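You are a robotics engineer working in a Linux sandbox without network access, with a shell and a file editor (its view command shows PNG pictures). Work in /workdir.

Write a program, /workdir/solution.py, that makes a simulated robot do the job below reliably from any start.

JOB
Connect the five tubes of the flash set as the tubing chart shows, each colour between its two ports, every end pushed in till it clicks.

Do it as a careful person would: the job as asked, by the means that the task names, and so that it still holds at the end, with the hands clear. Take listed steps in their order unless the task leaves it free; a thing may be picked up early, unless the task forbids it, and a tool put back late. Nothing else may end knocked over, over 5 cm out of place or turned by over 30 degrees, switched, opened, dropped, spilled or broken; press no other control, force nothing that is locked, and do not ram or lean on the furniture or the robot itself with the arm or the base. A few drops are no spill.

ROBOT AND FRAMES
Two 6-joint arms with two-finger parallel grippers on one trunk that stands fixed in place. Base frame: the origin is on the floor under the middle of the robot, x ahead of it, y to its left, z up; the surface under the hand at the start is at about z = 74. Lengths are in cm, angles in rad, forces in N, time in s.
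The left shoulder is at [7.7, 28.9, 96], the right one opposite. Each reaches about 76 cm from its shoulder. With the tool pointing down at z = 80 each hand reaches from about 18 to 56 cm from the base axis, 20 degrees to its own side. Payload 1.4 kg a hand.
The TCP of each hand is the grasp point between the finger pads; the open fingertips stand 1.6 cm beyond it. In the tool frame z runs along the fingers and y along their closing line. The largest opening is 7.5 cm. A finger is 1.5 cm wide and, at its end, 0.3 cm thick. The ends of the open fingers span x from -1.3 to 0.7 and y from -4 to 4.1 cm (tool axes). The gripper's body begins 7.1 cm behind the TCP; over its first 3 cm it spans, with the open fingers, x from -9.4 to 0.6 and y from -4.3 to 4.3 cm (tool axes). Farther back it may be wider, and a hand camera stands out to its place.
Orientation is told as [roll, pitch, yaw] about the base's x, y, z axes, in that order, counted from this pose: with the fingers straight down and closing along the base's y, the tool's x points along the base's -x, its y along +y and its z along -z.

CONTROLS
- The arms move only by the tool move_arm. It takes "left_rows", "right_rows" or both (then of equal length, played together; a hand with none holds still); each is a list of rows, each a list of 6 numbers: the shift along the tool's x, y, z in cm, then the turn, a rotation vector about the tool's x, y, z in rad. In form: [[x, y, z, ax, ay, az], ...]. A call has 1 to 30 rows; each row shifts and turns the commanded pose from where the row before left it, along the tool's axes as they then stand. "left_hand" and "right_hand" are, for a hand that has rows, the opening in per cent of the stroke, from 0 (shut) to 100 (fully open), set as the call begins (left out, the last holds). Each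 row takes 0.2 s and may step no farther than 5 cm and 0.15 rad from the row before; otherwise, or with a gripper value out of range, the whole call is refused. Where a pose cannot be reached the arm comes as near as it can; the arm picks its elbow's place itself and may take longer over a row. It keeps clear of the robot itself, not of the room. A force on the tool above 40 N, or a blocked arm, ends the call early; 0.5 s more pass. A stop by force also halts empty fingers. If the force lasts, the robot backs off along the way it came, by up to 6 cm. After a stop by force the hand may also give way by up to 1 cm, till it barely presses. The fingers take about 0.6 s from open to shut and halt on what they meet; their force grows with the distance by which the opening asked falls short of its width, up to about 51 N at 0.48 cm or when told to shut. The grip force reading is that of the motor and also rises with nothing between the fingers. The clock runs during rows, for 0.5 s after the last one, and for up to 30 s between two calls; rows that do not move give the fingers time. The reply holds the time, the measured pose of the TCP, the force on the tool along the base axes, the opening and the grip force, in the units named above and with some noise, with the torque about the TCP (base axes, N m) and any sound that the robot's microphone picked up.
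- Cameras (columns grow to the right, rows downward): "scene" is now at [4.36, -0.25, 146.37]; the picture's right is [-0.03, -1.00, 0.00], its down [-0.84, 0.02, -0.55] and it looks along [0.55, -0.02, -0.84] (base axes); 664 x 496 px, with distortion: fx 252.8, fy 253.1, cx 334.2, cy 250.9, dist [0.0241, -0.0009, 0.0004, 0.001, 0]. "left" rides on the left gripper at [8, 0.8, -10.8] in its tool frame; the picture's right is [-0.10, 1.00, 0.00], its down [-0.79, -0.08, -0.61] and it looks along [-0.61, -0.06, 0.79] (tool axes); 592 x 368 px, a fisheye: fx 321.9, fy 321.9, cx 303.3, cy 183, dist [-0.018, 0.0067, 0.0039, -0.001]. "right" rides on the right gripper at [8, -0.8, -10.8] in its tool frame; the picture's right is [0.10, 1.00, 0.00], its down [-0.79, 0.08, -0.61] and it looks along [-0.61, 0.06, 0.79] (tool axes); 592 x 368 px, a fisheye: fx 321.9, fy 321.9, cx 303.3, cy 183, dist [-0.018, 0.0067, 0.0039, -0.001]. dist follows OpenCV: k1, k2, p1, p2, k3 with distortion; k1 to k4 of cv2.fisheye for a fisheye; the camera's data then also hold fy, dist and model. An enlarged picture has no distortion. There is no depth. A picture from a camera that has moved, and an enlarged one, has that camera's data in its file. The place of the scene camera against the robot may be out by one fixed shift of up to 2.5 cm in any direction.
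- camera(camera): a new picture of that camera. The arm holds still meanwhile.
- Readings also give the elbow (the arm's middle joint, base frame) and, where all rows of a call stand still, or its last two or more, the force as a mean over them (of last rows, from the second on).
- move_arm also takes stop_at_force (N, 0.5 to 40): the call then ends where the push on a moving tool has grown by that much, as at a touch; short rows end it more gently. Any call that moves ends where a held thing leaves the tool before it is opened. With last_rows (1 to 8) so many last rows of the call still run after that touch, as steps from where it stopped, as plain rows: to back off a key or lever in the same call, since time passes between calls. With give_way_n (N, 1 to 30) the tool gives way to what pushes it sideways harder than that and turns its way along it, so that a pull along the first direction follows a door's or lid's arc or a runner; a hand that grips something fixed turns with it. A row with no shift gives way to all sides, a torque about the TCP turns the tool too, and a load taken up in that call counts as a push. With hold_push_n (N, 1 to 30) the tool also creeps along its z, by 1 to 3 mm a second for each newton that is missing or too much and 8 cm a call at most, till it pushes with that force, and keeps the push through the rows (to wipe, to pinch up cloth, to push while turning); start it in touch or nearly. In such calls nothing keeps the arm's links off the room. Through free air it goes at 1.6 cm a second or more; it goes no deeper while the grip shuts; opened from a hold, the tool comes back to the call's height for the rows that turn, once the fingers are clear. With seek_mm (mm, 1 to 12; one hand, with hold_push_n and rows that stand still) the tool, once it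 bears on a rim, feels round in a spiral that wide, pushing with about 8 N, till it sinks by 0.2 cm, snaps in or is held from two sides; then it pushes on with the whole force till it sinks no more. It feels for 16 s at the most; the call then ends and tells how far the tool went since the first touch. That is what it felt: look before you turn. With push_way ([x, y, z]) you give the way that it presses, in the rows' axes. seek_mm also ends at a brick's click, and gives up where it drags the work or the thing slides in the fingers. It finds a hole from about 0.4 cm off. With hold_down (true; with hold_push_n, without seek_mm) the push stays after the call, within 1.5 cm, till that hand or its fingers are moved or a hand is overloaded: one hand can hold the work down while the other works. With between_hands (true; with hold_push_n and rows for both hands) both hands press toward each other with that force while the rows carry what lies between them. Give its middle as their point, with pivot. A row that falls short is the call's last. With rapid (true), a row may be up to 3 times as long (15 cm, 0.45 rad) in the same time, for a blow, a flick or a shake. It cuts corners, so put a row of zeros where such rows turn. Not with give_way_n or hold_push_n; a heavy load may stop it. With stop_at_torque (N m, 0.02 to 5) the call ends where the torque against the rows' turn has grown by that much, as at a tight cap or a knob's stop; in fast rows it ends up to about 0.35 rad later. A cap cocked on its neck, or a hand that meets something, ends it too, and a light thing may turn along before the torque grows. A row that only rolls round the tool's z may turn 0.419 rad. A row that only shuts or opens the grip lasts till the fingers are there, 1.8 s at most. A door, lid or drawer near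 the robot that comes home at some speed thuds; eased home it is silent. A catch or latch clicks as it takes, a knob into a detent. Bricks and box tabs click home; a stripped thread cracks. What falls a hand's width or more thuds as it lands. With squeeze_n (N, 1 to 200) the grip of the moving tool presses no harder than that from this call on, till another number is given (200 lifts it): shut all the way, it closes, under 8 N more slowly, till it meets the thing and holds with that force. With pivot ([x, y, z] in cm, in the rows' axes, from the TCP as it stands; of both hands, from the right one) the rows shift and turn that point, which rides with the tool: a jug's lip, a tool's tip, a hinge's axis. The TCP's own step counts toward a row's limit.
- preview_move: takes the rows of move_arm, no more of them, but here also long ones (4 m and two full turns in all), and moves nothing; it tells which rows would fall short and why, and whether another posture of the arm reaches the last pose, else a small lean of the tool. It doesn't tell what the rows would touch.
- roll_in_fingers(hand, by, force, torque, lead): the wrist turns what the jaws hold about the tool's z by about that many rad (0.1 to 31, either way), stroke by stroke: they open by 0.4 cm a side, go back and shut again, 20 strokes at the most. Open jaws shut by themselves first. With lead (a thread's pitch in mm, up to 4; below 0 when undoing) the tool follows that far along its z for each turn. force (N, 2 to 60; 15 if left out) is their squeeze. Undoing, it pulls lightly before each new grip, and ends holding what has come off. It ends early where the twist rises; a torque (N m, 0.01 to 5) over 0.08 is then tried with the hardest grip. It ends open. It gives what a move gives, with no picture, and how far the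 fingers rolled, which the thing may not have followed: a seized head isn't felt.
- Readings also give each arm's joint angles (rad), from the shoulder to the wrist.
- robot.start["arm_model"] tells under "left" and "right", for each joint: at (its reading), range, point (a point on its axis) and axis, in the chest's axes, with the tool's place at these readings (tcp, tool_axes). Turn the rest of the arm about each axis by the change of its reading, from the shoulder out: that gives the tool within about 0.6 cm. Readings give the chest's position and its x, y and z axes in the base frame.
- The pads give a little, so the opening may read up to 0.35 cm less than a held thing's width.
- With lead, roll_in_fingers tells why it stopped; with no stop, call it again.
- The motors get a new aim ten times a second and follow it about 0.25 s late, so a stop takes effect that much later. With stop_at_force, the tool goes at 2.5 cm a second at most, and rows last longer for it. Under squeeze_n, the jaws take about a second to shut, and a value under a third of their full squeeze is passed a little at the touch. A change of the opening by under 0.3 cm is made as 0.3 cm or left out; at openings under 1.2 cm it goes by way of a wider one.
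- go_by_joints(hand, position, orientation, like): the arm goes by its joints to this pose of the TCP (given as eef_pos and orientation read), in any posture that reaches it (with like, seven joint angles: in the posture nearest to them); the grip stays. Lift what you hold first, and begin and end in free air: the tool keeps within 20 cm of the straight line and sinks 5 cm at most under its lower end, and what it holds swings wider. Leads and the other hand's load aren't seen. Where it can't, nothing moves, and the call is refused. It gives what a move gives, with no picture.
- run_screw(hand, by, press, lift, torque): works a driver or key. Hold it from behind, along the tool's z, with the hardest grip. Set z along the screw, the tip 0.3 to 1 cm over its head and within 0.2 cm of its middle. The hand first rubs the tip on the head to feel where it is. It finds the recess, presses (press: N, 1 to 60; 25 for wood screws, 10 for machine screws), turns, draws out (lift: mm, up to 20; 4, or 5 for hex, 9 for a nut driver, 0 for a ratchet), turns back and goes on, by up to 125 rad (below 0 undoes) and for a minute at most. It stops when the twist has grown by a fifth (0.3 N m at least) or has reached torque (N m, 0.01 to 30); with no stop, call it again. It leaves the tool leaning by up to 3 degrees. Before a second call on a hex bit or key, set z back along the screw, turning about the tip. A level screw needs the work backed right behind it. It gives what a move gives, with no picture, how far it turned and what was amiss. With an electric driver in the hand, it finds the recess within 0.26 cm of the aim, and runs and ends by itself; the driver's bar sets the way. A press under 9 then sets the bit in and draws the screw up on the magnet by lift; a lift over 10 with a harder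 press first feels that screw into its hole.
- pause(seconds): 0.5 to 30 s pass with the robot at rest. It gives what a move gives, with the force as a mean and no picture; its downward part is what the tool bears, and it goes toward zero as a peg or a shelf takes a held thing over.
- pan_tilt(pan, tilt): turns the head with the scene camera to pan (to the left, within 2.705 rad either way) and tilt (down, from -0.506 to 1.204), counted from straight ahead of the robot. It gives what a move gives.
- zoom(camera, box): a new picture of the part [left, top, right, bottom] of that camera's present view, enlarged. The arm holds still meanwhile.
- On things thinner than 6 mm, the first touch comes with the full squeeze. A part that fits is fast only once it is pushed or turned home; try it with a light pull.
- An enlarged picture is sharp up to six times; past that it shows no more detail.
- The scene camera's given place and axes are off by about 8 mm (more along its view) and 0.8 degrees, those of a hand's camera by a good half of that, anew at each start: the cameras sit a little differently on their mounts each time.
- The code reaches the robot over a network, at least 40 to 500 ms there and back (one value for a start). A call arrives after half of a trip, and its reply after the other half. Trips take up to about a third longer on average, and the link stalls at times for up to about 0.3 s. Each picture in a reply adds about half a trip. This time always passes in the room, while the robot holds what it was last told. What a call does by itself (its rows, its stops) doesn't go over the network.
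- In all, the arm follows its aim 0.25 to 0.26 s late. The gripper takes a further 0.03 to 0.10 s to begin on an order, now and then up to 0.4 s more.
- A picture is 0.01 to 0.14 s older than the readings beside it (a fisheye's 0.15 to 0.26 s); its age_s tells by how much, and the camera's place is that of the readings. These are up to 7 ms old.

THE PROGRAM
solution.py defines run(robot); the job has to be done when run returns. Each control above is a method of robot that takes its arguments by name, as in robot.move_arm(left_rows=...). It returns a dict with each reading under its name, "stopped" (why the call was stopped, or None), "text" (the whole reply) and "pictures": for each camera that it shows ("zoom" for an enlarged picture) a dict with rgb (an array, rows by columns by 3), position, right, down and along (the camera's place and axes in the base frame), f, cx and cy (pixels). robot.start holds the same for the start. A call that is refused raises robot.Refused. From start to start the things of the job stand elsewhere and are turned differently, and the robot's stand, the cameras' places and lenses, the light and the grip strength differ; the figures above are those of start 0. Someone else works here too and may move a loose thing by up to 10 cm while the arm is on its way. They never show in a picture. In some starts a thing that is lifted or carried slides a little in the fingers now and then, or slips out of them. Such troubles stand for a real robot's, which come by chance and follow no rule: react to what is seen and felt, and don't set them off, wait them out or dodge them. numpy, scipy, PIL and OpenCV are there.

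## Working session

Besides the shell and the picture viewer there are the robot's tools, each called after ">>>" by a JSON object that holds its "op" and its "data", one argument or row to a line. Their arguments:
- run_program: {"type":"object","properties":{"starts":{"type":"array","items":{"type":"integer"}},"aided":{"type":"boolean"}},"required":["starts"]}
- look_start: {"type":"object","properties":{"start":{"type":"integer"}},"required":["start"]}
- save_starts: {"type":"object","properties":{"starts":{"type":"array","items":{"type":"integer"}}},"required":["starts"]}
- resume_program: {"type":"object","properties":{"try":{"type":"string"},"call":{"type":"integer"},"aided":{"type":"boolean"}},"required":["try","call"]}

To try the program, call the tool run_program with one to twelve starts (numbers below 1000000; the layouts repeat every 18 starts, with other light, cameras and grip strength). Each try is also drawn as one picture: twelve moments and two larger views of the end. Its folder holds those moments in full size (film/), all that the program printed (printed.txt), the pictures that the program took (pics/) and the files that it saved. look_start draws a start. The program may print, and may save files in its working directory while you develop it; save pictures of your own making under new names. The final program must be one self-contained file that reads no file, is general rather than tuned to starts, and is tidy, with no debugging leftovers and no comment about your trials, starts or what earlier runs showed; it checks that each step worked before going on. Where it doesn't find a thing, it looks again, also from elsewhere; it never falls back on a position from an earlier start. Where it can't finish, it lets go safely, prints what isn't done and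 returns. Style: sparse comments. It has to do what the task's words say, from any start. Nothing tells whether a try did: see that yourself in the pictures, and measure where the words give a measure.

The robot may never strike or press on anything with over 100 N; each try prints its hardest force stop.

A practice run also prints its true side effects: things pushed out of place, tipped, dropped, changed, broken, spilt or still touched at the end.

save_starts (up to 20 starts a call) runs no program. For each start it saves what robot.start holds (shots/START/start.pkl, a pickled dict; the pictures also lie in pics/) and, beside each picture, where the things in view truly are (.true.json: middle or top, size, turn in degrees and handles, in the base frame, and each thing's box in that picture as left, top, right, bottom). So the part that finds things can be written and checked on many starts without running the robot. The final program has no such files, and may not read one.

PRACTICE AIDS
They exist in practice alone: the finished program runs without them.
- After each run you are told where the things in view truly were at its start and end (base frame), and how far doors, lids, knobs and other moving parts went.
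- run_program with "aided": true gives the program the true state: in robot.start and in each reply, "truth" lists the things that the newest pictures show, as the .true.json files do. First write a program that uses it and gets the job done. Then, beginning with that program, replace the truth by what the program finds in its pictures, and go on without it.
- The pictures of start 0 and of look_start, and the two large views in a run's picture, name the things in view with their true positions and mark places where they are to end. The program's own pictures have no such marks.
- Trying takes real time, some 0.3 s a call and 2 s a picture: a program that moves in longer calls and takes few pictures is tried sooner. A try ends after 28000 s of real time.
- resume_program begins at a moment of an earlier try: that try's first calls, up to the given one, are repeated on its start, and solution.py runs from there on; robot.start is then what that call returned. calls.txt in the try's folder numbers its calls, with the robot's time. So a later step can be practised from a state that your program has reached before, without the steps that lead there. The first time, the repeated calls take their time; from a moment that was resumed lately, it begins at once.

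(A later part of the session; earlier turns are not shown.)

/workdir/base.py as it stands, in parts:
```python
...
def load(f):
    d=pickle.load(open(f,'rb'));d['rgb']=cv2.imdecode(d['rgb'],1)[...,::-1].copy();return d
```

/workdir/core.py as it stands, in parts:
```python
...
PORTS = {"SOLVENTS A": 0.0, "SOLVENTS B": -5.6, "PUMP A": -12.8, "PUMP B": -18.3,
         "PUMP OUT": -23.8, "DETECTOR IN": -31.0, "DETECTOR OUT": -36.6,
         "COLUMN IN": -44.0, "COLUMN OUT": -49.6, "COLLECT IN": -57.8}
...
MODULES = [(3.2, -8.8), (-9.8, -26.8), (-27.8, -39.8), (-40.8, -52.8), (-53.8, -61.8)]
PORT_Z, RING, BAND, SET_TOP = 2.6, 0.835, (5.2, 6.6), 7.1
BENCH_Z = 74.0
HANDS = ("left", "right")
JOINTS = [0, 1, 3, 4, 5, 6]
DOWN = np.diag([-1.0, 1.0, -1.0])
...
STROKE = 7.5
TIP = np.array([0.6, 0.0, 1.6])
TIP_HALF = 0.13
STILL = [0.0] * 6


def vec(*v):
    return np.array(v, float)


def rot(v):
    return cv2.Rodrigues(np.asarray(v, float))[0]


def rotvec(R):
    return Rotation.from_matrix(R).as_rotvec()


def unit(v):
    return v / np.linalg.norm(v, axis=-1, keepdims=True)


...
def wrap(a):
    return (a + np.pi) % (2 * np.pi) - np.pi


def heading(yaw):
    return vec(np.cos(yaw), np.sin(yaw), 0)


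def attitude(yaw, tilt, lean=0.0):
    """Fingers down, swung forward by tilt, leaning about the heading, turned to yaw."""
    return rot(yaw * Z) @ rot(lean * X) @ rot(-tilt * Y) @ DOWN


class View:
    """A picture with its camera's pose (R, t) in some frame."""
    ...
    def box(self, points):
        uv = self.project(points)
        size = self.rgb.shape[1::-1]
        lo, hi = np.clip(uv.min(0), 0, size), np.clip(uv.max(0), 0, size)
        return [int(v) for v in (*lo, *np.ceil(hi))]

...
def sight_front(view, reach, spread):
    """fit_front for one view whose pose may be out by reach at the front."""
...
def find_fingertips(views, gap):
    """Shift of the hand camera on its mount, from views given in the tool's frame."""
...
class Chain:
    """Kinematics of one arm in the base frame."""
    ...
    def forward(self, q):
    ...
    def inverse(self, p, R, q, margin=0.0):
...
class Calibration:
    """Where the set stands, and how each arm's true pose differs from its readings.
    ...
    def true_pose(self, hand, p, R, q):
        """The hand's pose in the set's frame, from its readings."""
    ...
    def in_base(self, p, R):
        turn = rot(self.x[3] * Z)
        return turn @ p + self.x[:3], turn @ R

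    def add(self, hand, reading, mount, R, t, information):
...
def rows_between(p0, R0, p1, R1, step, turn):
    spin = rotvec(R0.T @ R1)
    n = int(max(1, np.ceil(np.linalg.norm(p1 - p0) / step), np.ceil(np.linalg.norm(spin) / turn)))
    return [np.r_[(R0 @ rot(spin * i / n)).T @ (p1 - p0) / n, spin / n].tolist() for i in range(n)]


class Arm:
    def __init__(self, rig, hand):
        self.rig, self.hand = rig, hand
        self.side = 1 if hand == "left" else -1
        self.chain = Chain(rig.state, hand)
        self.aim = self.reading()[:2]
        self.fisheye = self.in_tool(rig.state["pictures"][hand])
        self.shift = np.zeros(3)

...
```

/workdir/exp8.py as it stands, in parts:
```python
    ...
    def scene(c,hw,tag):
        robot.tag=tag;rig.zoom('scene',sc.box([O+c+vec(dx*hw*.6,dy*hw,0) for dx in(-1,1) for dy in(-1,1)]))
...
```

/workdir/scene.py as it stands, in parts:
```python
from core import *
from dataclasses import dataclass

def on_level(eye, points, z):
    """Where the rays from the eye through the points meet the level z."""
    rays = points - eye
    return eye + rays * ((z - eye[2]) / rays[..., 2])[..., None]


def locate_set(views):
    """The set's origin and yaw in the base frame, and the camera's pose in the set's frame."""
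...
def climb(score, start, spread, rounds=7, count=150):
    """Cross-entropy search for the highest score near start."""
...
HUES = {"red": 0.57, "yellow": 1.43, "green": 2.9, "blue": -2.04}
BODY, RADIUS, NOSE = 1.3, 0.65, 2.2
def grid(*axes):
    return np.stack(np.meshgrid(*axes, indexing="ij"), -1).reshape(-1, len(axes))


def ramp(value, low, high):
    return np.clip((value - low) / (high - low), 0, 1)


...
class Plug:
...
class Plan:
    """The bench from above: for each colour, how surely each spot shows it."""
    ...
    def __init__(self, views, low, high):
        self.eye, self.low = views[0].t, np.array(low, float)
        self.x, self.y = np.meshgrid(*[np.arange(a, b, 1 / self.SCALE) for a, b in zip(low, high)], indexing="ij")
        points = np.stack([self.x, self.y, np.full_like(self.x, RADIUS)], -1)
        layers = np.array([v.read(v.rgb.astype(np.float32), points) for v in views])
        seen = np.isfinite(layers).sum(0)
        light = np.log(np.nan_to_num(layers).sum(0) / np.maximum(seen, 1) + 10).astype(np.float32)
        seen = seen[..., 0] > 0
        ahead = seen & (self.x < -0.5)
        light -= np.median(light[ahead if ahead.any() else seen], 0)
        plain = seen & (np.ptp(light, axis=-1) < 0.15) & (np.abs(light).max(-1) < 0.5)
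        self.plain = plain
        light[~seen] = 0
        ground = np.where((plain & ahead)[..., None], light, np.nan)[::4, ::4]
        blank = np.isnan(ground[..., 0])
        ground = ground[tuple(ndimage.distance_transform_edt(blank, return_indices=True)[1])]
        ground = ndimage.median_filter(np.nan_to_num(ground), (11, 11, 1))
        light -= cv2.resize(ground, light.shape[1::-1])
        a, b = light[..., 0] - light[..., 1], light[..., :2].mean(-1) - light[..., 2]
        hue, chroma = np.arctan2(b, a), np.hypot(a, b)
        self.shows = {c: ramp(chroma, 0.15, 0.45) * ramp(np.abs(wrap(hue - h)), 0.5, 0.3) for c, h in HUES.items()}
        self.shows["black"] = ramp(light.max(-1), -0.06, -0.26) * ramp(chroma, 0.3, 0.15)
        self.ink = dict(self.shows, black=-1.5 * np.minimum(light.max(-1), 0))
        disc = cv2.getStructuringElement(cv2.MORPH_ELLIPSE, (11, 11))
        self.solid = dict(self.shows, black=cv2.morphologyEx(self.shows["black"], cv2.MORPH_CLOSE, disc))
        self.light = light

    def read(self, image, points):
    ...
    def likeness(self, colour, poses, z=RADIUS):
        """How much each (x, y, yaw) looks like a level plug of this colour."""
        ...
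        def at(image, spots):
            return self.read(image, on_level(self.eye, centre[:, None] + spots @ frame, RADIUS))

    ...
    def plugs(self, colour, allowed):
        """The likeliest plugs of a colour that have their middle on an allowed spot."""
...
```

```bash
cd /workdir; python3 - <<'E'
s=open('core.py').read()
s=s[:s.index('class Arm:')]
s+='''def frame(pose):
    """The TCP's place and axes for a pose: the fingertips' x, y, z, then yaw, tilt, lean."""
    R = attitude(*pose[3:])
    return pose[:3] - R @ TIP, R


class Halted(Exception):
    """A step did not go as planned."""


class Arm:
    def __init__(self, rig, hand):
        self.rig, self.hand = rig, hand
        self.side = 1 if hand == "left" else -1
        self.chain = Chain(rig.state, hand)
        self.aim = self.reading()[:2]
        self.goal = None
        self.fisheye = self.in_tool(rig.state["pictures"][hand])
        self.shift = np.zeros(3)

    def sense(self, name):
        return np.array(self.rig.state[f"{self.hand}_{name}"], float)

    def reading(self):
        R = Rotation.from_euler("xyz", self.sense("orientation")).as_matrix() @ DOWN
        return self.sense("eef_pos"), R, self.sense("joint angles")[JOINTS]

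    def frame(self):
        return self.rig.calibration.true_pose(self.hand, *self.reading())

    def tip(self):
        p, R = self.frame()
        return p + R @ TIP

    def in_tool(self, picture):
        view, (p, R, _) = View(picture), self.reading()
        return view.at(R.T @ view.R, R.T @ (view.t - p))

    def mount(self):
        return self.fisheye.R, self.fisheye.t + self.shift

    def look(self, box):
        """An enlarged picture, with its camera in the hand's frame."""
        return View(self.rig.zoom(self.hand, box)).at(*self.mount())

    def look_at(self, point, half):
        corners = point + half * (np.array([[-1, -1, 0], [-1, 1, 0], [1, -1, 0], [1, 1, 0]]) @ self.fisheye.R.T)
        return self.look(self.fisheye.at(*self.mount()).box(corners))

    def in_set(self, view):
        p, R = self.frame()
        return view.at(R @ view.R, p + R @ view.t)

    def seed(self, p, R):
        """Joint angles near those that give this pose of the base frame."""
        to = p - self.chain.points[0]
        bearing = np.arctan2(to[1], to[0])
        twist = wrap(np.arctan2(-R[0, 1], R[1, 1]) - bearing)
        return vec(-self.side * bearing, 0.5, 1.9, 0.4, np.pi / 2, np.clip(self.side * twist, -1.8, 1.8))

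    def reaches(self, pose, margin=0.06):
        p, R = self.rig.calibration.in_base(*frame(pose))
        return self.chain.inverse(p, R, self.seed(p, R), margin)[1] < 0.05

    def solve(self, pose):
        """The reading at which the hand truly has this pose."""
        calibration = self.rig.calibration
        want_p, want_R = calibration.in_base(*frame(pose))
        p, R, q = want_p, want_R, self.seed(want_p, want_R)
        for _ in range(3):
            q = self.chain.inverse(p, R, q)[0]
            got_p, got_R = calibration.in_base(*calibration.true_pose(self.hand, p, R, q))
            p, R = p + want_p - got_p, want_R @ got_R.T @ R
        return p, R

    def play(self, rows, gap=None, **options):
        if gap is not None:
            options[f"{self.hand}_hand"] = float(np.clip(100 * gap / STROKE, 0, 100))
        for i in range(0, len(rows), 30):
            reply = self.rig.call("move_arm", **{f"{self.hand}_rows": rows[i:i + 30]}, **options)
            if reply["stopped"]:
                self.aim = self.reading()[:2]
                raise Halted(reply["stopped"])

    def drive(self, aims, step=4.0, turn=0.13, rest=0, **options):
        """Through poses given as readings."""
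        rows = []
        for aim in aims:
            rows += rows_between(*self.aim, *aim, step, turn)
            self.aim = aim
        self.play(rows + [STILL] * rest, **options)

    def move(self, *poses, **options):
        """Through true poses of the set's frame."""
        aims = []
        for pose in poses:
            start = pose if self.goal is None else self.goal
            legs = 1 + int(np.abs(pose - start)[3:].max() / 0.6)
            aims += [self.solve(between) for between in np.linspace(start, pose, legs + 1)[1:]]
            self.goal = pose
        self.drive(aims, **options)

    def settle(self, within=0.07, tries=3):
        """Works off what the soft joints leave undone."""
        p, R = frame(self.goal)
        turn = rot(self.rig.calibration.x[3] * Z)
        for _ in range(tries):
            here, turned = self.frame()
            if np.linalg.norm(p - here) < within and np.linalg.norm(rotvec(R @ turned.T)) < 0.02:
                break
            self.drive([(self.aim[0] + 0.8 * turn @ (p - here), rot(turn @ rotvec(R @ turned.T)) @ self.aim[1])], rest=1)

    def grip(self, gap):
        self.play([STILL] * 4, gap=gap)
        return float(self.sense("finger_gap"))

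    def press(self, aim, point, force):
        """Aims past a pose by as much as the joints yield when that point of the tool exerts the force."""
        q = self.reading()[2]
        p, R, points, axes = self.chain.forward(q)
        bent_p, bent_R = self.chain.forward(q + np.cross(axes, p + R @ point - points) @ force / STIFFNESS)[:2]
        self.drive([(aim[0] + bent_p - p, bent_R @ R.T @ aim[1])], step=0.4, rest=2)

    def park(self):
        self.drive([(vec(20, self.side * 50, 101), attitude(self.side * 0.5, 0))], rest=1)
        self.goal = None


class Rig:
    def __init__(self, robot):
        self.robot, self.state = robot, robot.start
        self.arms = [Arm(self, hand) for hand in HANDS]
        self.calibration = None
        self.sounds = []

    def call(self, name, **arguments):
        reply = getattr(self.robot, name)(**arguments)
        if "left_eef_pos" in reply:
            self.state = reply
        if reply.get("heard"):
            self.sounds.append(str(reply["heard"]))
        return reply

    def zoom(self, camera, box):
        return self.call("zoom", camera=camera, box=box)["pictures"]["zoom"]
'''
s=s.replace('STILL = [0.0] * 6','STILL = [0.0] * 6\nSTIFFNESS = 100 * np.array([200, 250, 250, 15, 12, 12])  # N cm per rad')
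open('core.py','w').write(s)
s=open('scene.py').read()
s+='''
    def cable(self, plug, length):
        """Spots (x, y, yaw) of the tube behind a plug, 0.5 cm apart, beginning at the boot's end."""
        ridge = cv2.GaussianBlur(self.ink[plug.colour], (0, 0), 0.2 * self.SCALE)
        point, yaw, spots = plug.centre[:2] - 2.3 * heading(plug.yaw)[:2], plug.yaw, []
        for _ in range(int(2 * length)):
            spots.append(vec(*point, yaw))
            yaws = yaw + np.linspace(-0.3, 0.3, 13)
            ahead = point - np.c_[np.cos(yaws), np.sin(yaws)][:, None] * np.arange(0.5, 2.1, 0.25)[:, None]
            support = self.read(ridge, ahead).mean(1) - 0.3 * (yaws - yaw)**2
            if support.max() < 0.15:
                break
            yaw = yaws[support.argmax()]
            point = point - 0.5 * heading(yaw)[:2]
        return spots
'''
s=s.replace("        self.light = light\n","        self.clutter = np.max([self.shows[c] for c in HUES] + [ramp(self.ink[\"black\"], 0.7, 1.0)], 0)\n        self.light = light\n")
open('scene.py','w').write(s)
E
cat > job.py <<'E'
from scene import *

CHART = {"red": ("SOLVENTS A", "PUMP A"), "blue": ("SOLVENTS B", "PUMP B"), "yellow": ("PUMP OUT", "COLUMN IN"),
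         "green": ("DETECTOR IN", "COLUMN OUT"), "black": ("DETECTOR OUT", "COLLECT IN")}
LENGTHS = {"red": 32, "blue": 32, "yellow": 39.5, "green": 38, "black": 40.5}
TILT, STEEP, BEHIND, OPEN = 0.7, 0.2, 0.3, 2.3
FINGER = np.array([(0.6, 0.3, 1.6), (-0.1, 0.3, 1.6), (-1.0, 0.5, 0.3), (0.6, 0.5, 0.3), (-2.3, 0.7, -0.9),
                   (-3.6, 0.9, -2.1), (0.6, 0.9, -2.1), (-5.6, 1.4, -3.8), (0.6, 1.4, -3.8), (-7.6, 1.9, -4.8),
                   (-9.5, 2.3, -5.4), (-4.5, 2.0, -5.4), (0.6, 2.0, -5.4)])
HOUSING = np.vstack([grid(np.linspace(-9.5, 0.6, 5), [-4.3, 0, 4.3], [-7.1, -10.1]),
                     grid([3.5, 6.9, 10], [-2.4, 0, 2.4], [-10.6, -13.6])])


def pose_at(point, z, yaw, tilt, lean=0.0):
    return vec(point[0], point[1], z, wrap(yaw), tilt, lean)


def raised(pose, z):
    return np.r_[pose[:2], z, pose[3:]]


@dataclass
class Hold:
    """A place to take a tube by: its plug, or the tube itself at some distance behind the plug."""
    plug: Plug
    point: np.ndarray
    yaw: float
    behind: float

    @classmethod
    def of(cls, plug):
        return cls(plug, plug.centre - BEHIND * heading(plug.yaw), plug.yaw, BEHIND)

    @property
    def width(self):
        return 2 * RADIUS if self.behind < BODY else 0.5

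    @property
    def gap(self):
        return self.width + 1.0


class Job:
    def __init__(self, robot):
        self.rig = Rig(robot)
        self.scene = View(robot.start["pictures"]["scene"])
        self.filled, self.setbacks = set(), Counter()
        self.plan, self.loose, self.edges = None, [], None

    # ---- looking ----

    def overview(self):
        boxes = [self.scene.box(grid([27, 60], [y - 22, y + 22], [BENCH_Z])) for y in (40, 0, -40)]
        return [View(self.rig.zoom("scene", box)) for box in boxes]

    def find_set(self):
        for arm in self.rig.arms:
            arm.park()
        views = self.overview()
        origin, yaw, R, t, count = locate_set(views)
        self.scene_pose = R, t
        self.rig.calibration = Calibration({a.hand: a.chain for a in self.rig.arms}, origin, yaw)
        plan = Plan([v.at(R, t) for v in views], (-30, -90), (0, 30))
        self.edges = (plan.x[plan.plain[:, 300:900].mean(1) > 0.5, 0].min(),
                      plan.y[0, plan.plain[150:290].mean(0) > 0.5].min())

    def calibrate(self, arm):
        calibration, views, readings = self.rig.calibration, [], []
        for y, x, z, yaw, tilt in [(14, -11, 9, 0, 0.6), (22, -8, 6, 0, 0.7), (8, -7, 5, 0, 0.7), (-4, -8, 6, -0.5, 0.5),
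                                   (2, -9, 6, 0.6, 0.5), (14, -10, 9, 0, 0.2), (20, -8, 6, -0.8, 0.6)]:
            pose = vec(x, np.clip(arm.side * y - calibration.x[1], -54, -3), z, arm.side * yaw, tilt, 0)
            arm.move(*([] if views else [raised(pose, 18)]), pose, rest=2, gap=STROKE)
            views.append(arm.look([100, 30, 510, 300]))
            readings.append(arm.reading())
            self.sight(arm, views[-1], readings[-1], 6.0 if len(views) == 1 else 3.0)
        calibration.sightings = [s for s in calibration.sightings if s[0] != arm.hand]
        arm.shift = find_fingertips(views, arm.sense("finger_gap"))
        seen = sum(self.sight(arm, view.at(*arm.mount()), reading, 3.0) for view, reading in zip(views, readings))
        print(arm.hand, seen, arm.shift, calibration.x[:4])
        self.withdraw(arm)

    def sight(self, arm, view, reading, reach):
        """Adds what a hand's picture shows of the set's front to the calibration."""
        p, R = self.rig.calibration.true_pose(arm.hand, *reading)
        R, t, information, count = sight_front(view.at(R @ view.R, p + R @ view.t), reach, (reach / 3, 0.05))
        if count > 40:
            self.rig.calibration.add(arm.hand, reading, (view.R, view.t), R, t, information)
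        return count > 40

    def on_bench(self, plan):
        beside = (plan.y > MODULES[0][0] + 0.6) | (plan.y < MODULES[-1][1] - 0.6)
        free = (plan.x > self.edges[0]) & (plan.y > self.edges[1]) & ((plan.x < -0.5) | beside)
        for port in self.filled:
            x, y, _ = on_level(plan.eye, vec(-BODY, PORTS[port], PORT_Z), RADIUS)
            free &= np.hypot(plan.x - x, plan.y - y) > 1.3
        return free

    def survey(self):
        self.plan = plan = Plan([v.at(*self.scene_pose) for v in self.overview()], (-24, -80), (5, 34))
        self.loose = []
        for colour, ports in CHART.items():
            for port in self.filled & set(ports):
                score = plan.likeness(colour, vec(-BODY, PORTS[port], 0)[None], PORT_Z)[0]
                print(f"  {port} {score:.2f}", end="")
            count = len(set(ports) - self.filled)
            self.loose += [p for p in plan.plugs(colour, self.on_bench(plan)) if p.score > 0.6][:count] if count else []
        print("\nloose", *[f"{p.colour[:3]}({p.centre[0]:.1f},{p.centre[1]:.1f},{np.degrees(p.yaw):.0f}|{p.score:.2f})" for p in self.loose])

    # ---- what can be done ----

    def room(self, pose, gap):
        """The least distance of the hand from the set and the plugs in it."""
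        finger = FINGER + gap / 2 * Y
        p, R = frame(pose)
        x, y, z = (p + np.vstack([finger, finger * (1, -1, 1), HOUSING]) @ R.T).T
        beside = np.maximum(y - MODULES[0][0], MODULES[-1][1] - y)
        apart = np.minimum(np.maximum(np.maximum(-x, z - SET_TOP), beside), np.maximum(2.5 - x, np.minimum(beside, 28 - y)) + (z > 12) * 2)
        for port in self.filled:
            apart = np.minimum(apart, np.sqrt(np.minimum(x + 5, 0)**2 + (y - PORTS[port])**2 + (z - PORT_Z)**2) - 1)
        return apart.min()

    def crowding(self, point, yaw, inner, outer, length=0.8):
        """How much of the strips to both sides of a point is taken by tubes."""
        across = np.linspace(inner, outer, 5)
        spots = grid(np.linspace(-length, length, 7), np.r_[across, -across], [0]) @ rot(yaw * Z).T
        return self.plan.read(self.plan.clutter, spots + vec(point[0], point[1], 0)).mean()

    def fits(self, arm, pose, gap, margin=0.06):
        return self.room(pose, gap) > 0.35 and arm.reaches(pose, margin) and arm.reaches(raised(pose, 6), margin / 2)

    def port_pose(self, port):
        return vec(-BODY - BEHIND, PORTS[port], PORT_Z - RADIUS, 0, TILT, 0)

    def serves(self, arm, port):
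        pose = self.port_pose(port)
        return arm.reaches(pose) and arm.reaches(pose + vec(2, 0, 0, 0, 0.3, 0))

    def can_connect(self, arm, point, yaw, port, slack=0.0):
        return self.served[arm.hand, port] and all(
            self.fits(arm, pose_at(point, 0, yaw + turn, TILT), OPEN) for turn in {-slack, slack})

    def port_for(self, plug):
        """The port that this end belongs in so that its tube does not cross itself."""
        free = [port for port in CHART[plug.colour] if port not in self.filled]
        mate = self.mate(plug)
        on_left = plug.centre[1] > mate.centre[1] if mate else plug.yaw > 0
        return free[0] if on_left else free[-1]

    def mate(self, plug):
        return next((p for p in self.loose if p.colour == plug.colour and p is not plug), None)

    def anchor(self, plug):
        """The point that the tube comes from, and this end's easy distance from it."""
        length = LENGTHS[plug.colour]
        for port in self.filled & set(CHART[plug.colour]):
            return vec(-9, PORTS[port], 0), length - 10.5
        mate = self.mate(plug)
        return (mate.centre if mate else plug.centre - length * heading(plug.yaw)) * (1, 1, 0), length

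    def connections(self):
        for plug in self.loose:
            hold, port = Hold.of(plug), self.port_for(plug)
            other = next(p for p in CHART[plug.colour] if p != port)
            cost = 40 * self.crowding(hold.point, hold.yaw, 0.9, 1.7) + 3 * (1 - plug.score) + 3 * self.setbacks[plug.colour, port]
            if other in self.filled:
                cost -= 3
            else:
                side = np.sign(PORTS[other] - PORTS[port])
                trailing = vec(-8, PORTS[port] + side * (LENGTHS[plug.colour] - 10), 0)
                cost += 3 * (not any(self.can_connect(a, trailing, side * 1.5, other) for a in self.rig.arms))
                cost += 0.02 * abs(PORTS[port] - plug.centre[1])
            for arm in self.rig.arms:
                if self.can_connect(arm, hold.point, hold.yaw, port):
                    aside = -arm.side * (PORTS[port] + self.rig.calibration.x[1])
                    yield cost + 0.02 * aside, partial(self.connect, arm, hold, port), (plug.colour, port)

    def holds(self, plug):
        yield Hold.of(plug)
        for k, spot in list(enumerate(self.plan.cable(plug, 10)))[3::3]:
            yield Hold(plug, vec(*spot[:2], 0), spot[2], 2.3 + k / 2)

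    def places(self, plug):
        """Free spots where this end would stay as it is put down, the best first."""
        anchor, easy = self.anchor(plug)
        held = bool(self.filled & set(CHART[plug.colour]))
        port, found = self.port_for(plug), []
        for spot in grid(np.arange(self.edges[0] + 3.5, -4.4, 1.5), np.arange(self.edges[1] + 4, 22, 2), [0]):
            span, way = spot - anchor, np.linalg.norm(spot - plug.centre * (1, 1, 0))
            stretch, yaw = np.linalg.norm(span) - easy, np.arctan2(span[1], span[0])
            if way < 3 or stretch < (-5 if held else -2) or (held and stretch > 2):
                continue
            if not held and stretch > 8:
                yaw = np.arctan2(*(spot - anchor - 0.5 * stretch * unit(plug.centre - anchor))[1::-1])
            crowd = self.crowding(spot, yaw, 0.2, 2.6, 2.6)
            found.append((0.04 * way + 25 * crowd + 0.03 * abs(spot[0] + 10) + 1.5 * abs(wrap(yaw - plug.yaw)), spot, yaw))
        return sorted(found, key=lambda f: f[0])

    def shifts(self):
        for plug in self.loose:
            port = self.port_for(plug)
            takes = []
            for hold in self.holds(plug):
                crowd = self.crowding(hold.point, hold.yaw, hold.width / 2 + 0.25, hold.gap / 2 + 0.55)
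                for arm in self.rig.arms:
                    for flip in (0, np.pi):
                        if self.fits(arm, pose_at(hold.point, 0, hold.yaw + flip, STEEP), hold.gap):
                            takes.append((40 * crowd + 0.25 * hold.behind, arm, hold, flip))
            takes.sort(key=lambda t: t[0])
            for cost, spot, yaw in self.places(plug) if takes else []:
                if not any(self.can_connect(a, spot, yaw, port, 0.15) for a in self.rig.arms):
                    continue
                for extra, arm, hold, flip in takes[:6]:
                    target = pose_at(spot - hold.behind * heading(yaw), 0, yaw + flip, STEEP)
                    if self.fits(arm, target, hold.gap):
                        cost += extra + 3 * self.setbacks[plug.colour, "shift"]
                        yield 4 + cost, partial(self.shift, arm, hold, flip, target), (plug.colour, "shift")
                        break
                else:
                    continue
                break

    def rakes(self):
        for plug in self.loose:
            if plug.centre[0] < -3.5 or not MODULES[-1][1] - 2 < plug.centre[1] < MODULES[0][0] + 2:
                continue
            for k, spot in list(enumerate(self.plan.cable(plug, 8)))[1::2]:
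                for arm in self.rig.arms:
                    for side in (-1, 1):
                        start = vec(min(spot[0] + 1.1, -0.4), spot[1], 0, side * np.pi / 2, 0.1, -side * 0.4)
                        end = start - vec(7, 0, 0, 0, 0, 0)
                        if self.room(start, 0) > 0.05 and all(arm.reaches(p) for p in (start, end, raised(start, 8))):
                            cost = 5 + 0.1 * k + max(0, spot[0] + 1.1) * 3 + 3 * self.setbacks[plug.colour, "rake"]
                            yield cost, partial(self.rake, arm, start, end), (plug.colour, "rake")

    def choose(self):
        options = list(self.connections())
        if not options or min(o[0] for o in options) > 3:
            options += list(self.shifts()) + list(self.rakes())
        return min(options, key=lambda o: o[0], default=None)

    # ---- doing it ----

    def withdraw(self, arm):
        if arm.goal is not None:
            tip = arm.tip()
            above = np.r_[min(tip[0], -3), tip[1], tip[2] + 6, arm.goal[3:]]
            arm.move(above, vec(min(tip[0], -8), tip[1], 17, above[3] / 2, 0.3, 0), step=3)
        arm.park()

    def approach(self, arm, pose, gap):
        arm.move(vec(min(pose[0], -8), pose[1], 17, pose[3] / 2, 0.3, 0), raised(pose, max(pose[2], 10)), pose, gap=gap, rest=2)

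    def spot_again(self, arm, plug):
        """The plug as the hand's camera sees it."""
        p, R = arm.frame()
        view = arm.in_set(arm.look_at(R.T @ (plug.centre - p), 5))
        plan = Plan([view], plug.centre[:2] - 6, plug.centre[:2] + 6)
        pose, score = climb(lambda p: plan.likeness(plug.colour, p), [*plug.centre[:2], plug.yaw], (0.5, 0.5, 0.1), 7, 300)
        print("  seen", np.round(pose - [*plug.centre[:2], plug.yaw], 2), round(score, 2))
        if score < 0.5 or np.linalg.norm(pose[:2] - plug.centre[:2]) > 1.5:
            raise Halted(f"the {plug.colour} plug is not where it was")
        return Plug(plug.colour, vec(*pose[:2], RADIUS), pose[2], score)

    def take(self, arm, hold, flip, tilt):
        pose = pose_at(hold.point, 0, hold.yaw + flip, tilt)
        hover = vec(*pose[:2], 6, pose[3], min(tilt, 0.45), 0)
        self.approach(arm, hover if self.fits(arm, hover, hold.gap) else raised(pose, 8), hold.gap)
        if hold.behind < BODY:
            seen = Hold.of(self.spot_again(arm, hold.plug))
            pose = pose_at(seen.point, 0, hold.yaw + flip, tilt)
        arm.move(raised(pose, 1.9), step=2, rest=1)
        arm.settle()
        arm.drive([(arm.aim[0] - 2.1 * Z, arm.aim[1])], step=0.5, rest=2)
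        print("  down", np.round(arm.tip() - pose[:3], 2), arm.sense("mean force"))
        if arm.tip()[2] > 0.45:
            raise Halted("the fingers landed on something")
        gap = arm.grip(0)
        print("  gap", gap)
        if not hold.width - 0.3 < gap < hold.width + 0.25:
            raise Halted(f"the fingers did not close on the {hold.plug.colour} tube")
        return pose

    def carry(self, arm, start, end):
        """Lifts, and goes as low as the set allows to above the end."""
        path = np.linspace(start, end, 12)
        path[1:-1, 0] = np.minimum(path[1:-1, 0], -5.5)
        z = next((z for z in (4.5, 6.5) if all(self.room(raised(p, z), 1.4) > 0.8 for p in path[1:-1])), 9)
        gap = arm.sense("finger_gap")
        arm.move(*[raised(p, z) for p in path[[0, 1, 4, 7, 10, 11]]], step=2, turn=0.1)
        if arm.sense("finger_gap") < 0.6 * gap:
            raise Halted("the tube slipped out")

    def shift(self, arm, hold, flip, target):
        print(f"{arm.hand} hand: moving the {hold.plug.colour} tube", hold.point.round(1), hold.behind, flip, target.round(2))
        self.carry(arm, self.take(arm, hold, flip, STEEP), target)
        arm.move(target, step=1, rest=1)
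        arm.grip(hold.gap + 0.3)

    def rake(self, arm, start, end):
        print(f"{arm.hand} hand: raking", start.round(2))
        self.approach(arm, raised(start, 8) - vec(1, 0, 0, 0, 0, 0), 0)
        arm.move(raised(start, 1.8), step=1.5, rest=1)
        arm.settle()
        arm.move(raised(start, -0.1), step=0.5, rest=1)
        print("  down", np.round(arm.tip() - start[:3], 2), arm.sense("contact_force"))
        arm.move(raised(end, 0), step=0.7)

    def connect(self, arm, hold, port):
        print(f"{arm.hand} hand: {hold.plug.colour} to {port}")
        start = self.take(arm, hold, 0, TILT)
        before = self.port_pose(port) - vec(1.4, 0, 0, 0, 0, 0)
        self.carry(arm, start, before - vec(2.5, 0, 0, 0, 0, 0))
        arm.move(before - vec(1.5, 0, 0, 0, 0, 0), step=1, rest=2)
        view = arm.look([100, 30, 510, 300])
        tip = arm.tip()
        print("  sight", self.sight(arm, view, arm.reading(), 1.0), np.round(arm.tip() - tip, 2))
        nose = TIP + attitude(0, TILT).T @ vec(NOSE + BEHIND, 0, RADIUS)
        arm.look_at(TIP + attitude(0, TILT).T @ vec(BEHIND, 0, RADIUS), 2.2)
        ring = [(np.sin(a), np.cos(a)) for a in np.arange(6) * np.pi / 3]
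        for dy, dz in np.vstack([(0, 0), 0.35 * np.array(ring)]):
            arm.move(before + vec(-0.3, dy, dz, 0, 0, 0), before + vec(0, dy, dz, 0, 0, 0), step=0.5, rest=1)
            arm.settle(0.05)
            if self.push(arm, nose):
                self.filled.add(port)
                arm.look_at(TIP + attitude(0, TILT).T @ vec(BEHIND, 0, RADIUS), 2.2)
                arm.grip(2.6)
                return
        raise Halted(f"the {hold.plug.colour} plug did not click into {port}")

    def push(self, arm, nose):
        """Pushes the held plug straight ahead, harder and harder while it goes in. True at its click."""
        (p, R), start = arm.aim, arm.tip()
        ahead = heading(self.rig.calibration.x[3])
        self.rig.sounds.clear()
        arm.drive([(p + 0.6 * ahead, R)], step=0.3, rest=2)
        trace = []
        for force in (2, 4, 6.5, 9, 11.5, 14, 16.5, 19, 21.5, 24):
            arm.press((p + (arm.tip()[0] - start[0] + 0.1) * ahead, R), nose, force * ahead)
            trace.append(np.r_[arm.tip(), arm.sense("mean force")])
            if self.rig.sounds or (force == 9 and trace[-1][0] - trace[0][0] < 0.25 and trace[-1][0] < -2.1):
                break
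        print("  push", start.round(2), self.rig.sounds, "x", np.round(trace, 2)[:, 0].tolist(), "end", trace[-1].round(2))
        arm.drive([(p + (arm.tip() - start) - 0.02 * force * ahead, R)], step=0.8, rest=1)
        return any("snap" in sound or "click" in sound for sound in self.rig.sounds)

    def let_go(self, arm):
        if arm.goal is not None and arm.sense("grip_force") > 5 and arm.sense("finger_gap") > 0.2:
            tip = arm.tip()
            arm.move(np.r_[min(tip[0], -7), tip[1:], arm.goal[3:]], np.r_[min(tip[0], -7), tip[1], 0.3, arm.goal[3:]], step=1)
        arm.grip(OPEN)

    def run(self):
        self.find_set()
        for arm in self.rig.arms:
            self.calibrate(arm)
        self.served = {(arm.hand, port): self.serves(arm, port) for arm in self.rig.arms for port in PORTS}
        for _ in range(28):
            self.survey()
            if len(self.filled) == len(PORTS):
                break
            choice = self.choose()
            if choice is None:
                break
            cost, action, key = choice
            print(f"[{self.rig.state['time_s']:.0f}] cost {cost:.1f}", end=" ")
            arm = action.args[0]
            self.setbacks[key] += 1
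            try:
                action()
            except Halted as reason:
                print("  HALTED", reason)
                self.let_go(arm)
            self.withdraw(arm)
        print("open ports:", set(PORTS) - self.filled)
E
sed -i 's/^from dataclasses import dataclass/from collections import Counter\nfrom dataclasses import dataclass\nfrom functools import partial/' scene.py
cat > dev.py <<'E'
import os,pickle,time,sys
from job import *
np.set_printoptions(precision=2,suppress=True,linewidth=220)
class Rec:
    """wraps the robot: keeps pictures with the readings beside them, and all calls"""
    def __init__(s,robot):
        s.r=robot;s.start=robot.start;s.Refused=robot.Refused;s.n=0;s.last=robot.start;s.job=None
        os.makedirs('k',exist_ok=True);s.log=open('calls.pkl','wb')
        pickle.dump(robot.start,open('start.pkl','wb'))
    def __getattr__(s,name):
        def f(**k):
            r=getattr(s.r,name)(**k);s.n+=1
            if 'left_eef_pos' in r: s.last=r
            fr=sys._getframe();names=[];info={}
            while fr:
                if fr.f_code.co_filename.endswith('job.py'):
                    names.append(fr.f_code.co_name)
                    for v in('hold','plug','port'):
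                        if v in fr.f_locals: info.setdefault(v,fr.f_locals[v])
                fr=fr.f_back
            read={a:b for a,b in s.last.items() if a not in('pictures','text','truth')}
            j=s.job;cal=j.rig.calibration if j else None
            pickle.dump(dict(n=s.n,name=name,fn=names,read=read,aims=[a.aim for a in j.rig.arms] if j else None,x=cal.x.copy() if cal else None),s.log);s.log.flush()
            for key,p in r.get('pictures',{}).items():
                d=dict(p);d['read']=read;d['truth']=r.get('truth');d['info']=info
                d['rgb']=cv2.imencode('.jpg',p['rgb'][...,::-1],[1,97,cv2.IMWRITE_JPEG_SAMPLING_FACTOR,cv2.IMWRITE_JPEG_SAMPLING_FACTOR_444])[1]
                if cal:
                    d['x']=cal.x.copy();d['filled']=set(j.filled);d['scene_pose']=j.scene_pose;d['edges']=j.edges
                    for a in j.rig.arms:
                        if a.hand==k.get('camera'): d['mount']=a.mount();d['frame']=a.frame()
                pickle.dump(d,open(f"k/{s.n:04d}_{k.get('camera')}_{[n for n in names if n!='overview'][0]}.pkl",'wb'))
            return r
        return f
def run(robot):
    robot=Rec(robot);robot.job=Job(robot);robot.job.run()
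E
cat > solution.py <<'E'
import sys; sys.path.insert(0,'/workdir')
from dev import run
E
cat > t11.py <<'E'
from dev import *
A=pickle.load(open('tmp/sv.pkl','rb'))
Y0=[26.75,36.75,26.75,21.75,21.75,36.75,31.75,26.75,26.75]
class R: pass
for s,(vs,tr) in enumerate(A):
    r=R();r.start=pickle.load(open(f'shots/{s}/start.pkl','rb'));j=Job(r)
    j.rig.calibration=Calibration({a.hand:a.chain for a in j.rig.arms},vec(53.5 if s==1 else 48.5,Y0[s],74),0)
    j.overview=lambda:vs;j.scene_pose=vs[0].R,vs[0].t
    plan=Plan(vs,(-30,-90),(0,30))
    j.edges=(plan.x[plan.plain[:, 300:900].mean(1) > 0.5, 0].min(),plan.y[0, plan.plain[150:290].mean(0) > 0.5].min())
    j.served={(arm.hand, port): j.serves(arm, port) for arm in j.rig.arms for port in PORTS}
    print(s,np.array(j.edges),''.join('-LRB'[j.served['left',p]+2*j.served['right',p]] for p in PORTS),end='')
    j.survey();t0=time.time()
    print(' C',[(round(float(c),1),a.args[0].hand[0],k) for c,a,k in j.connections()],round(time.time()-t0,1))
    print(' S',[(round(float(c),1),a.args[0].hand[0],k[0],a.args[1].behind,round(a.args[2]),a.args[3][[0,1,3]].round(1).tolist()) for c,a,k in j.shifts()],round(time.time()-t0,1))
    print(' R',sorted([(round(float(c),1),a.args[0].hand[0],k[0],a.args[1][[0,1,3]].round(1).tolist()) for c,a,k in j.rakes()])[:3],round(time.time()-t0,1))
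E
python3 t11.py
```

```text
0 [-18.8 -74.2] LLBBBBBRRR
loose red(-4.3,0.0,94|0.94) red(-2.5,-31.9,-86|0.93) blu(-12.9,-36.4,87|0.97) blu(-13.6,-68.2,-91|0.97) yel(-10.4,-30.5,129|0.94) yel(1.0,-67.2,-75|0.84) gre(-10.8,17.6,101|0.96) gre(-1.7,-19.1,-74|0.96) bla(-4.5,-50.8,-71|0.90) bla(-6.9,-11.0,92|0.90)
 C [(2.6, 'r', ('blue', 'PUMP B')), (5.6, 'l', ('green', 'DETECTOR IN')), (0.1, 'r', ('black', 'COLLECT IN')), (3.1, 'r', ('black', 'DETECTOR OUT'))] 0.1
 S [(5.9, 'l', 'red', 3.8, 0, [-6.0, 16.0, 1.6]), (7.4, 'l', 'red', 8.3, 0, [-12.5, -22.4, -1.9]), (6.7, 'l', 'blue', 3.8, 3, [-11.0, 0.0, -1.6]), (5.3, 'r', 'blue', 3.8, 0, [-9.7, -64.4, -1.5]), (6.4, 'l', 'yellow', 0.3, 3, [-13.7, -32.5, -1.2]), (11.1, 'r', 'yellow', 0.3, 0, [-4.8, -67.9, -1.4]), (5.8, 'l', 'green', 5.3, 0, [-7.0, 16.6, 1.7]), (5.3, 'r', 'black', 0.3, 0, [-6.3, -57.9, -1.6]), (5.3, 'l', 'black', 3.8, 3, [-8.9, -10.0, -1.5])] 4.5
 R [(5.1, 'l', 'green', [-1.4, -16.4, -1.6]), (5.1, 'l', 'red', [-1.6, -29.1, -1.6]), (5.1, 'r', 'red', [-1.6, -29.1, 1.6])] 4.7
1 [-18.8 -74.3] LLLLLBBBRR
loose red(-10.9,-22.0,-100|0.95) red(-5.4,9.5,79|0.95) blu(-11.4,-35.4,85|0.97) blu(-12.8,-67.3,-92|0.97) yel(-6.6,-60.9,-95|0.89) yel(-1.9,-21.8,86|0.81) gre(-5.3,0.4,90|0.95) gre(-1.0,-37.2,-81|0.93) bla(-6.9,-14.5,86|0.90) bla(-3.0,-54.6,-80|0.87)
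 C [(3.0, 'l', ('red', 'PUMP A')), (2.9, 'l', ('red', 'SOLVENTS A')), (14.8, 'l', ('green', 'DETECTOR IN')), (2.7, 'l', ('black', 'DETECTOR OUT'))] 0.1
 S [(5.3, 'l', 'red', 3.8, 0, [-10.3, -24.5, -1.7]), (5.4, 'l', 'red', 3.8, 0, [-9.5, 5.9, 1.5]), (6.4, 'l', 'blue', 3.8, 3, [-12.3, -8.1, -1.6]), (6.0, 'l', 'green', 5.3, 0, [-9.6, -1.5, 1.8]), (5.9, 'l', 'black', 3.8, 0, [-10.2, -4.1, 1.7]), (5.9, 'r', 'black', 3.8, 3, [-4.9, -64.5, 1.6])] 14.4
 R [(5.1, 'l', 'green', [-0.4, -34.4, -1.6]), (5.1, 'l', 'yellow', [-1.0, -24.6, -1.6]), (5.1, 'l', 'yellow', [-1.0, -24.6, 1.6])] 14.8
2 [-18.7 -74.2] LLBBBBBRRR
loose red(-8.9,-15.0,-91|0.96) red(-8.5,17.0,88|0.95) blu(-1.9,-28.3,90|0.97) blu(-7.2,-59.6,-101|0.96) yel(-1.3,-58.7,-92|0.77) yel(-1.0,-19.3,91|0.73) gre(-15.7,-20.0,-93|0.97) gre(-13.4,17.7,85|0.96) bla(-2.8,-50.5,-92|0.86) bla(-0.8,-10.2,80|0.75)
 C [(2.2, 'l', ('red', 'PUMP A')), (3.1, 'l', ('red', 'SOLVENTS A')), (5.4, 'r', ('blue', 'PUMP B')), (1.5, 'l', ('green', 'DETECTOR IN'))] 0.1
 S [(5.2, 'l', 'red', 3.8, 0, [-9.1, -16.4, -1.6]), (5.2, 'l', 'red', 3.8, 0, [-7.8, 18.0, 1.5]), (5.3, 'r', 'blue', 3.8, 0, [-8.5, -62.5, -1.8]), (5.9, 'r', 'green', 0.3, 3, [-12.2, -57.9, 1.6]), (4.8, 'l', 'green', 0.3, 0, [-10.7, 21.5, 1.5]), (15.9, 'r', 'black', 11.3, 3, [-6.1, -53.0, 1.4])] 2.4
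 R [(5.1, 'l', 'black', [-0.4, -12.9, -1.6]), (5.1, 'l', 'black', [-0.4, -12.9, 1.6]), (5.1, 'l', 'blue', [-0.8, -31.1, -1.6])] 3.5
3 [-18.8 -74.1] LBBBBBBRRR
loose red(-2.1,11.9,90|0.95) red(-1.2,-20.1,-89|0.85) blu(-13.1,-34.9,88|0.97) blu(-13.7,-66.7,-90|0.96) yel(-8.1,-31.5,95|0.92) yel(-4.3,-70.7,-84|0.86) gre(-13.0,-21.3,-98|0.97) gre(-7.0,16.1,79|0.96) bla(-3.1,-44.4,-88|0.90) bla(-4.7,-4.0,90|0.90)
 C [(2.0, 'r', ('blue', 'SOLVENTS B')), (1.8, 'r', ('blue', 'PUMP B')), (5.5, 'r', ('yellow', 'PUMP OUT')), (7.0, 'r', ('yellow', 'COLUMN IN')), (2.0, 'l', ('green', 'DETECTOR IN')), (3.6, 'r', ('black', 'DETECTOR OUT'))] 0.2
 S [(5.7, 'l', 'red', 3.8, 0, [-4.4, 18.1, 1.7]), (5.3, 'r', 'blue', 3.8, 0, [-12.4, -31.9, 1.5]), (5.1, 'r', 'blue', 0.3, 0, [-9.3, -67.8, -1.5]), (5.3, 'r', 'yellow', 3.8, 0, [-8.9, -29.9, 1.7]), (5.4, 'r', 'yellow', 3.8, 0, [-9.2, -66.3, -1.6]), (6.0, 'r', 'green', 0.3, 3, [-10.8, -53.8, 1.5]), (5.2, 'l', 'green', 0.3, 0, [-10.8, 15.6, 1.5]), (5.9, 'r', 'black', 3.8, 0, [-8.9, -56.3, -1.7]), (5.8, 'l', 'black', 3.8, 3, [-12.9, -3.8, -1.3])] 3.0
 R [(5.1, 'l', 'red', [-0.4, -17.3, -1.6]), (5.1, 'r', 'black', [-2.2, -41.6, -1.6]), (5.1, 'r', 'black', [-2.2, -41.6, 1.6])] 3.4
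4 [-18.8 -74.1] LBBBBBBRRR
loose red(-7.8,-18.9,-93|0.96) red(-6.2,13.1,86|0.95) blu(-11.8,-37.4,84|0.96) blu(-14.1,-69.2,-93|0.96) yel(-8.0,-27.8,87|0.94) yel(-9.5,-67.2,-91|0.90) gre(-13.5,-18.3,-95|0.97) gre(-10.2,19.3,83|0.96) bla(-5.9,-39.2,-93|0.90) bla(-3.0,1.1,85|0.89)
 C [(3.4, 'l', ('red', 'PUMP A')), (4.5, 'l', ('red', 'SOLVENTS A')), (2.9, 'r', ('blue', 'SOLVENTS B')), (3.3, 'r', ('blue', 'PUMP B')), (6.3, 'r', ('yellow', 'PUMP OUT')), (7.4, 'r', ('yellow', 'COLUMN IN')), (2.8, 'l', ('green', 'DETECTOR IN'))] 0.2
 S [(5.5, 'l', 'red', 3.8, 0, [-11.7, -20.4, -1.7]), (5.4, 'l', 'red', 3.8, 0, [-6.5, 14.1, 1.5]), (5.3, 'r', 'blue', 3.8, 0, [-12.5, -35.9, 1.5]), (5.9, 'r', 'blue', 3.8, 0, [-5.6, -66.4, -1.4]), (5.5, 'l', 'yellow', 3.8, 3, [-12.0, -31.9, -1.5]), (5.5, 'r', 'yellow', 3.8, 0, [-5.1, -64.3, -1.5]), (6.7, 'r', 'green', 3.8, 3, [-5.3, -44.3, 1.7]), (5.3, 'l', 'green', 3.8, 0, [-7.0, 16.2, 1.4]), (5.7, 'r', 'black', 3.8, 0, [-6.1, -52.3, -1.6]), (6.0, 'l', 'black', 3.8, 0, [-6.2, 16.1, 1.6])] 2.3
 R [(5.1, 'l', 'black', [-2.2, -1.7, -1.6]), (5.1, 'l', 'black', [-2.2, -1.7, 1.6]), (5.3, 'l', 'black', [-2.4, -2.7, -1.6])] 2.5
5 [-18.8 -74.2] LLLLBBBBBR
loose red(-4.1,9.6,94|0.94) red(-1.2,-22.3,-84|0.84) blu(-11.2,-37.8,85|0.97) blu(-12.9,-69.6,-93|0.96) yel(-2.8,-70.5,-92|0.87) yel(-1.6,-31.0,87|0.82) gre(-5.7,19.1,75|0.95) gre(-14.1,-17.7,-102|0.94) bla(-6.2,-49.9,-89|0.92) bla(-6.4,-9.4,88|0.92)
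 C [(6.0, 'l', ('red', 'SOLVENTS A')), (1.2, 'l', ('green', 'DETECTOR IN')), (1.1, 'l', ('green', 'COLUMN OUT')), (3.0, 'l', ('black', 'DETECTOR OUT'))] 0.1
 S [(5.6, 'l', 'red', 3.8, 0, [-9.9, 12.1, 1.8]), (6.4, 'l', 'blue', 3.8, 3, [-8.1, -8.0, -1.7]), (4.6, 'l', 'green', 0.3, 0, [-9.3, 19.5, 1.4]), (4.4, 'l', 'green', 0.3, 0, [-10.8, -19.9, -1.7]), (5.9, 'r', 'black', 3.8, 3, [-7.7, -66.4, 1.5]), (5.3, 'l', 'black', 3.8, 0, [-6.3, -8.0, 1.6])] 10.9
 R [(5.1, 'l', 'red', [-0.4, -19.5, -1.6]), (5.1, 'l', 'red', [-0.4, -19.5, 1.6]), (5.1, 'l', 'yellow', [-0.7, -33.8, -1.6])] 11.2
6 [-18.8 -74.2] LLLBBBBBRR
loose red(-11.0,-13.4,-105|0.97) red(-3.6,17.6,75|0.95) blu(-12.6,-35.8,84|0.97) blu(-14.9,-67.7,-94|0.96) yel(-8.2,-30.5,95|0.92) yel(-3.8,-69.6,-83|0.91) gre(-5.9,-28.9,-82|0.97) gre(-15.1,7.7,106|0.97) bla(-4.1,-15.6,90|0.91) bla(-3.4,-56.0,-87|0.91)
 C [(0.5, 'l', ('red', 'PUMP A')), (1.3, 'l', ('red', 'SOLVENTS A')), (2.5, 'r', ('blue', 'PUMP B')), (7.3, 'r', ('yellow', 'PUMP OUT')), (6.4, 'r', ('yellow', 'COLUMN IN')), (5.3, 'l', ('green', 'DETECTOR IN'))] 0.1
 S [(5.2, 'l', 'red', 0.3, 0, [-13.7, -17.9, -1.8]), (5.4, 'l', 'red', 3.8, 0, [-8.2, 14.0, 1.5]), (6.4, 'l', 'blue', 3.8, 3, [-6.9, -10.0, -1.7]), (5.3, 'r', 'blue', 3.8, 0, [-11.0, -64.4, -1.5]), (5.3, 'l', 'yellow', 3.8, 3, [-10.2, -30.0, -1.4]), (5.3, 'r', 'yellow', 3.8, 0, [-7.8, -66.4, -1.6]), (6.5, 'r', 'green', 3.8, 3, [-9.4, -58.4, 1.6]), (6.0, 'l', 'green', 5.3, 0, [-10.1, 2.5, 1.7]), (5.7, 'l', 'black', 3.8, 3, [-11.4, -21.9, -1.3]), (5.7, 'r', 'black', 3.8, 0, [-7.5, -62.4, -1.7])] 1.8
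 R [(5.1, 'r', 'black', [-2.5, -53.2, -1.6]), (5.1, 'r', 'black', [-2.5, -53.2, 1.6]), (5.3, 'r', 'black', [-2.6, -52.2, -1.6])] 2.0
7 [-18.7 -74.1] LLBBBBBRRR
loose red(0.2,8.0,84|0.95) red(-2.4,-23.9,-95|0.94) blu(-15.2,-38.0,87|0.97) blu(-15.6,-69.8,-90|0.97) yel(-9.0,-23.7,101|0.95) yel(-0.7,-62.2,-77|0.88) gre(-13.8,-28.5,-88|0.97) gre(-14.1,9.4,89|0.97) bla(-7.1,-41.8,-100|0.89) bla(-2.7,-1.6,85|0.88)
 C [(1.4, 'r', ('blue', 'PUMP B')), (3.8, 'r', ('yellow', 'PUMP OUT')), (1.2, 'l', ('green', 'DETECTOR IN'))] 0.1
 S [(9.7, 'l', 'red', 0.3, 0, [-7.7, 11.6, 1.7]), (6.0, 'l', 'blue', 0.3, 3, [-9.2, 1.6, -1.7]), (4.6, 'r', 'blue', 0.3, 0, [-12.2, -67.8, -1.5]), (5.4, 'l', 'yellow', 3.8, 3, [-8.5, -21.8, -1.4]), (7.4, 'r', 'yellow', 11.3, 3, [-7.0, -50.8, 1.6]), (6.0, 'r', 'green', 0.3, 3, [-9.2, -55.8, 1.7]), (4.7, 'l', 'green', 0.3, 0, [-10.7, 13.6, 1.5]), (8.7, 'r', 'black', 5.3, 3, [-8.6, -56.8, 1.5]), (5.8, 'l', 'black', 5.3, 0, [-6.3, -1.4, 1.6])] 1.7
 R [(5.1, 'l', 'black', [-1.9, -4.4, -1.6]), (5.1, 'l', 'black', [-1.9, -4.4, 1.6]), (5.1, 'l', 'red', [-1.1, -21.1, -1.6])] 2.3
8 [-18.7 -74.1] LLBBBBBRRR
loose red(-11.1,-18.9,-92|0.96) red(-10.1,13.1,87|0.96) blu(-13.4,-61.3,-111|0.97) blu(-1.5,-31.6,62|0.95) yel(-2.3,-64.6,-89|0.91) yel(-3.2,-25.2,88|0.89) gre(-7.7,-19.2,-91|0.97) gre(-6.5,18.6,86|0.96) bla(-5.9,-5.9,89|0.91) bla(-5.5,-46.3,-89|0.88)
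 C [(2.1, 'l', ('red', 'PUMP A')), (1.5, 'l', ('red', 'SOLVENTS A')), (2.3, 'l', ('green', 'DETECTOR IN')), (2.6, 'r', ('black', 'DETECTOR OUT'))] 0.1
 S [(5.2, 'l', 'red', 3.8, 0, [-10.6, -20.3, -1.6]), (5.2, 'l', 'red', 3.8, 0, [-10.7, 14.1, 1.6]), (5.4, 'r', 'blue', 3.8, 0, [-11.1, -64.5, -1.9]), (11.7, 'r', 'yellow', 0.3, 0, [-7.7, -65.8, -1.7]), (5.6, 'l', 'yellow', 3.8, 3, [-9.9, -27.8, -1.4]), (6.4, 'r', 'green', 0.3, 3, [-7.7, -57.8, 1.6]), (5.4, 'l', 'green', 3.8, 0, [-10.4, 16.1, 1.6]), (5.9, 'l', 'black', 3.8, 3, [-14.4, -7.8, -1.3]), (5.6, 'r', 'black', 0.3, 0, [-6.2, -57.8, -1.6])] 5.9
 R [(5.1, 'l', 'blue', [-1.8, -34.1, -1.6]), (5.1, 'l', 'yellow', [-2.2, -27.9, -1.6]), (5.1, 'r', 'blue', [-1.8, -34.1, 1.6])] 6.2
```

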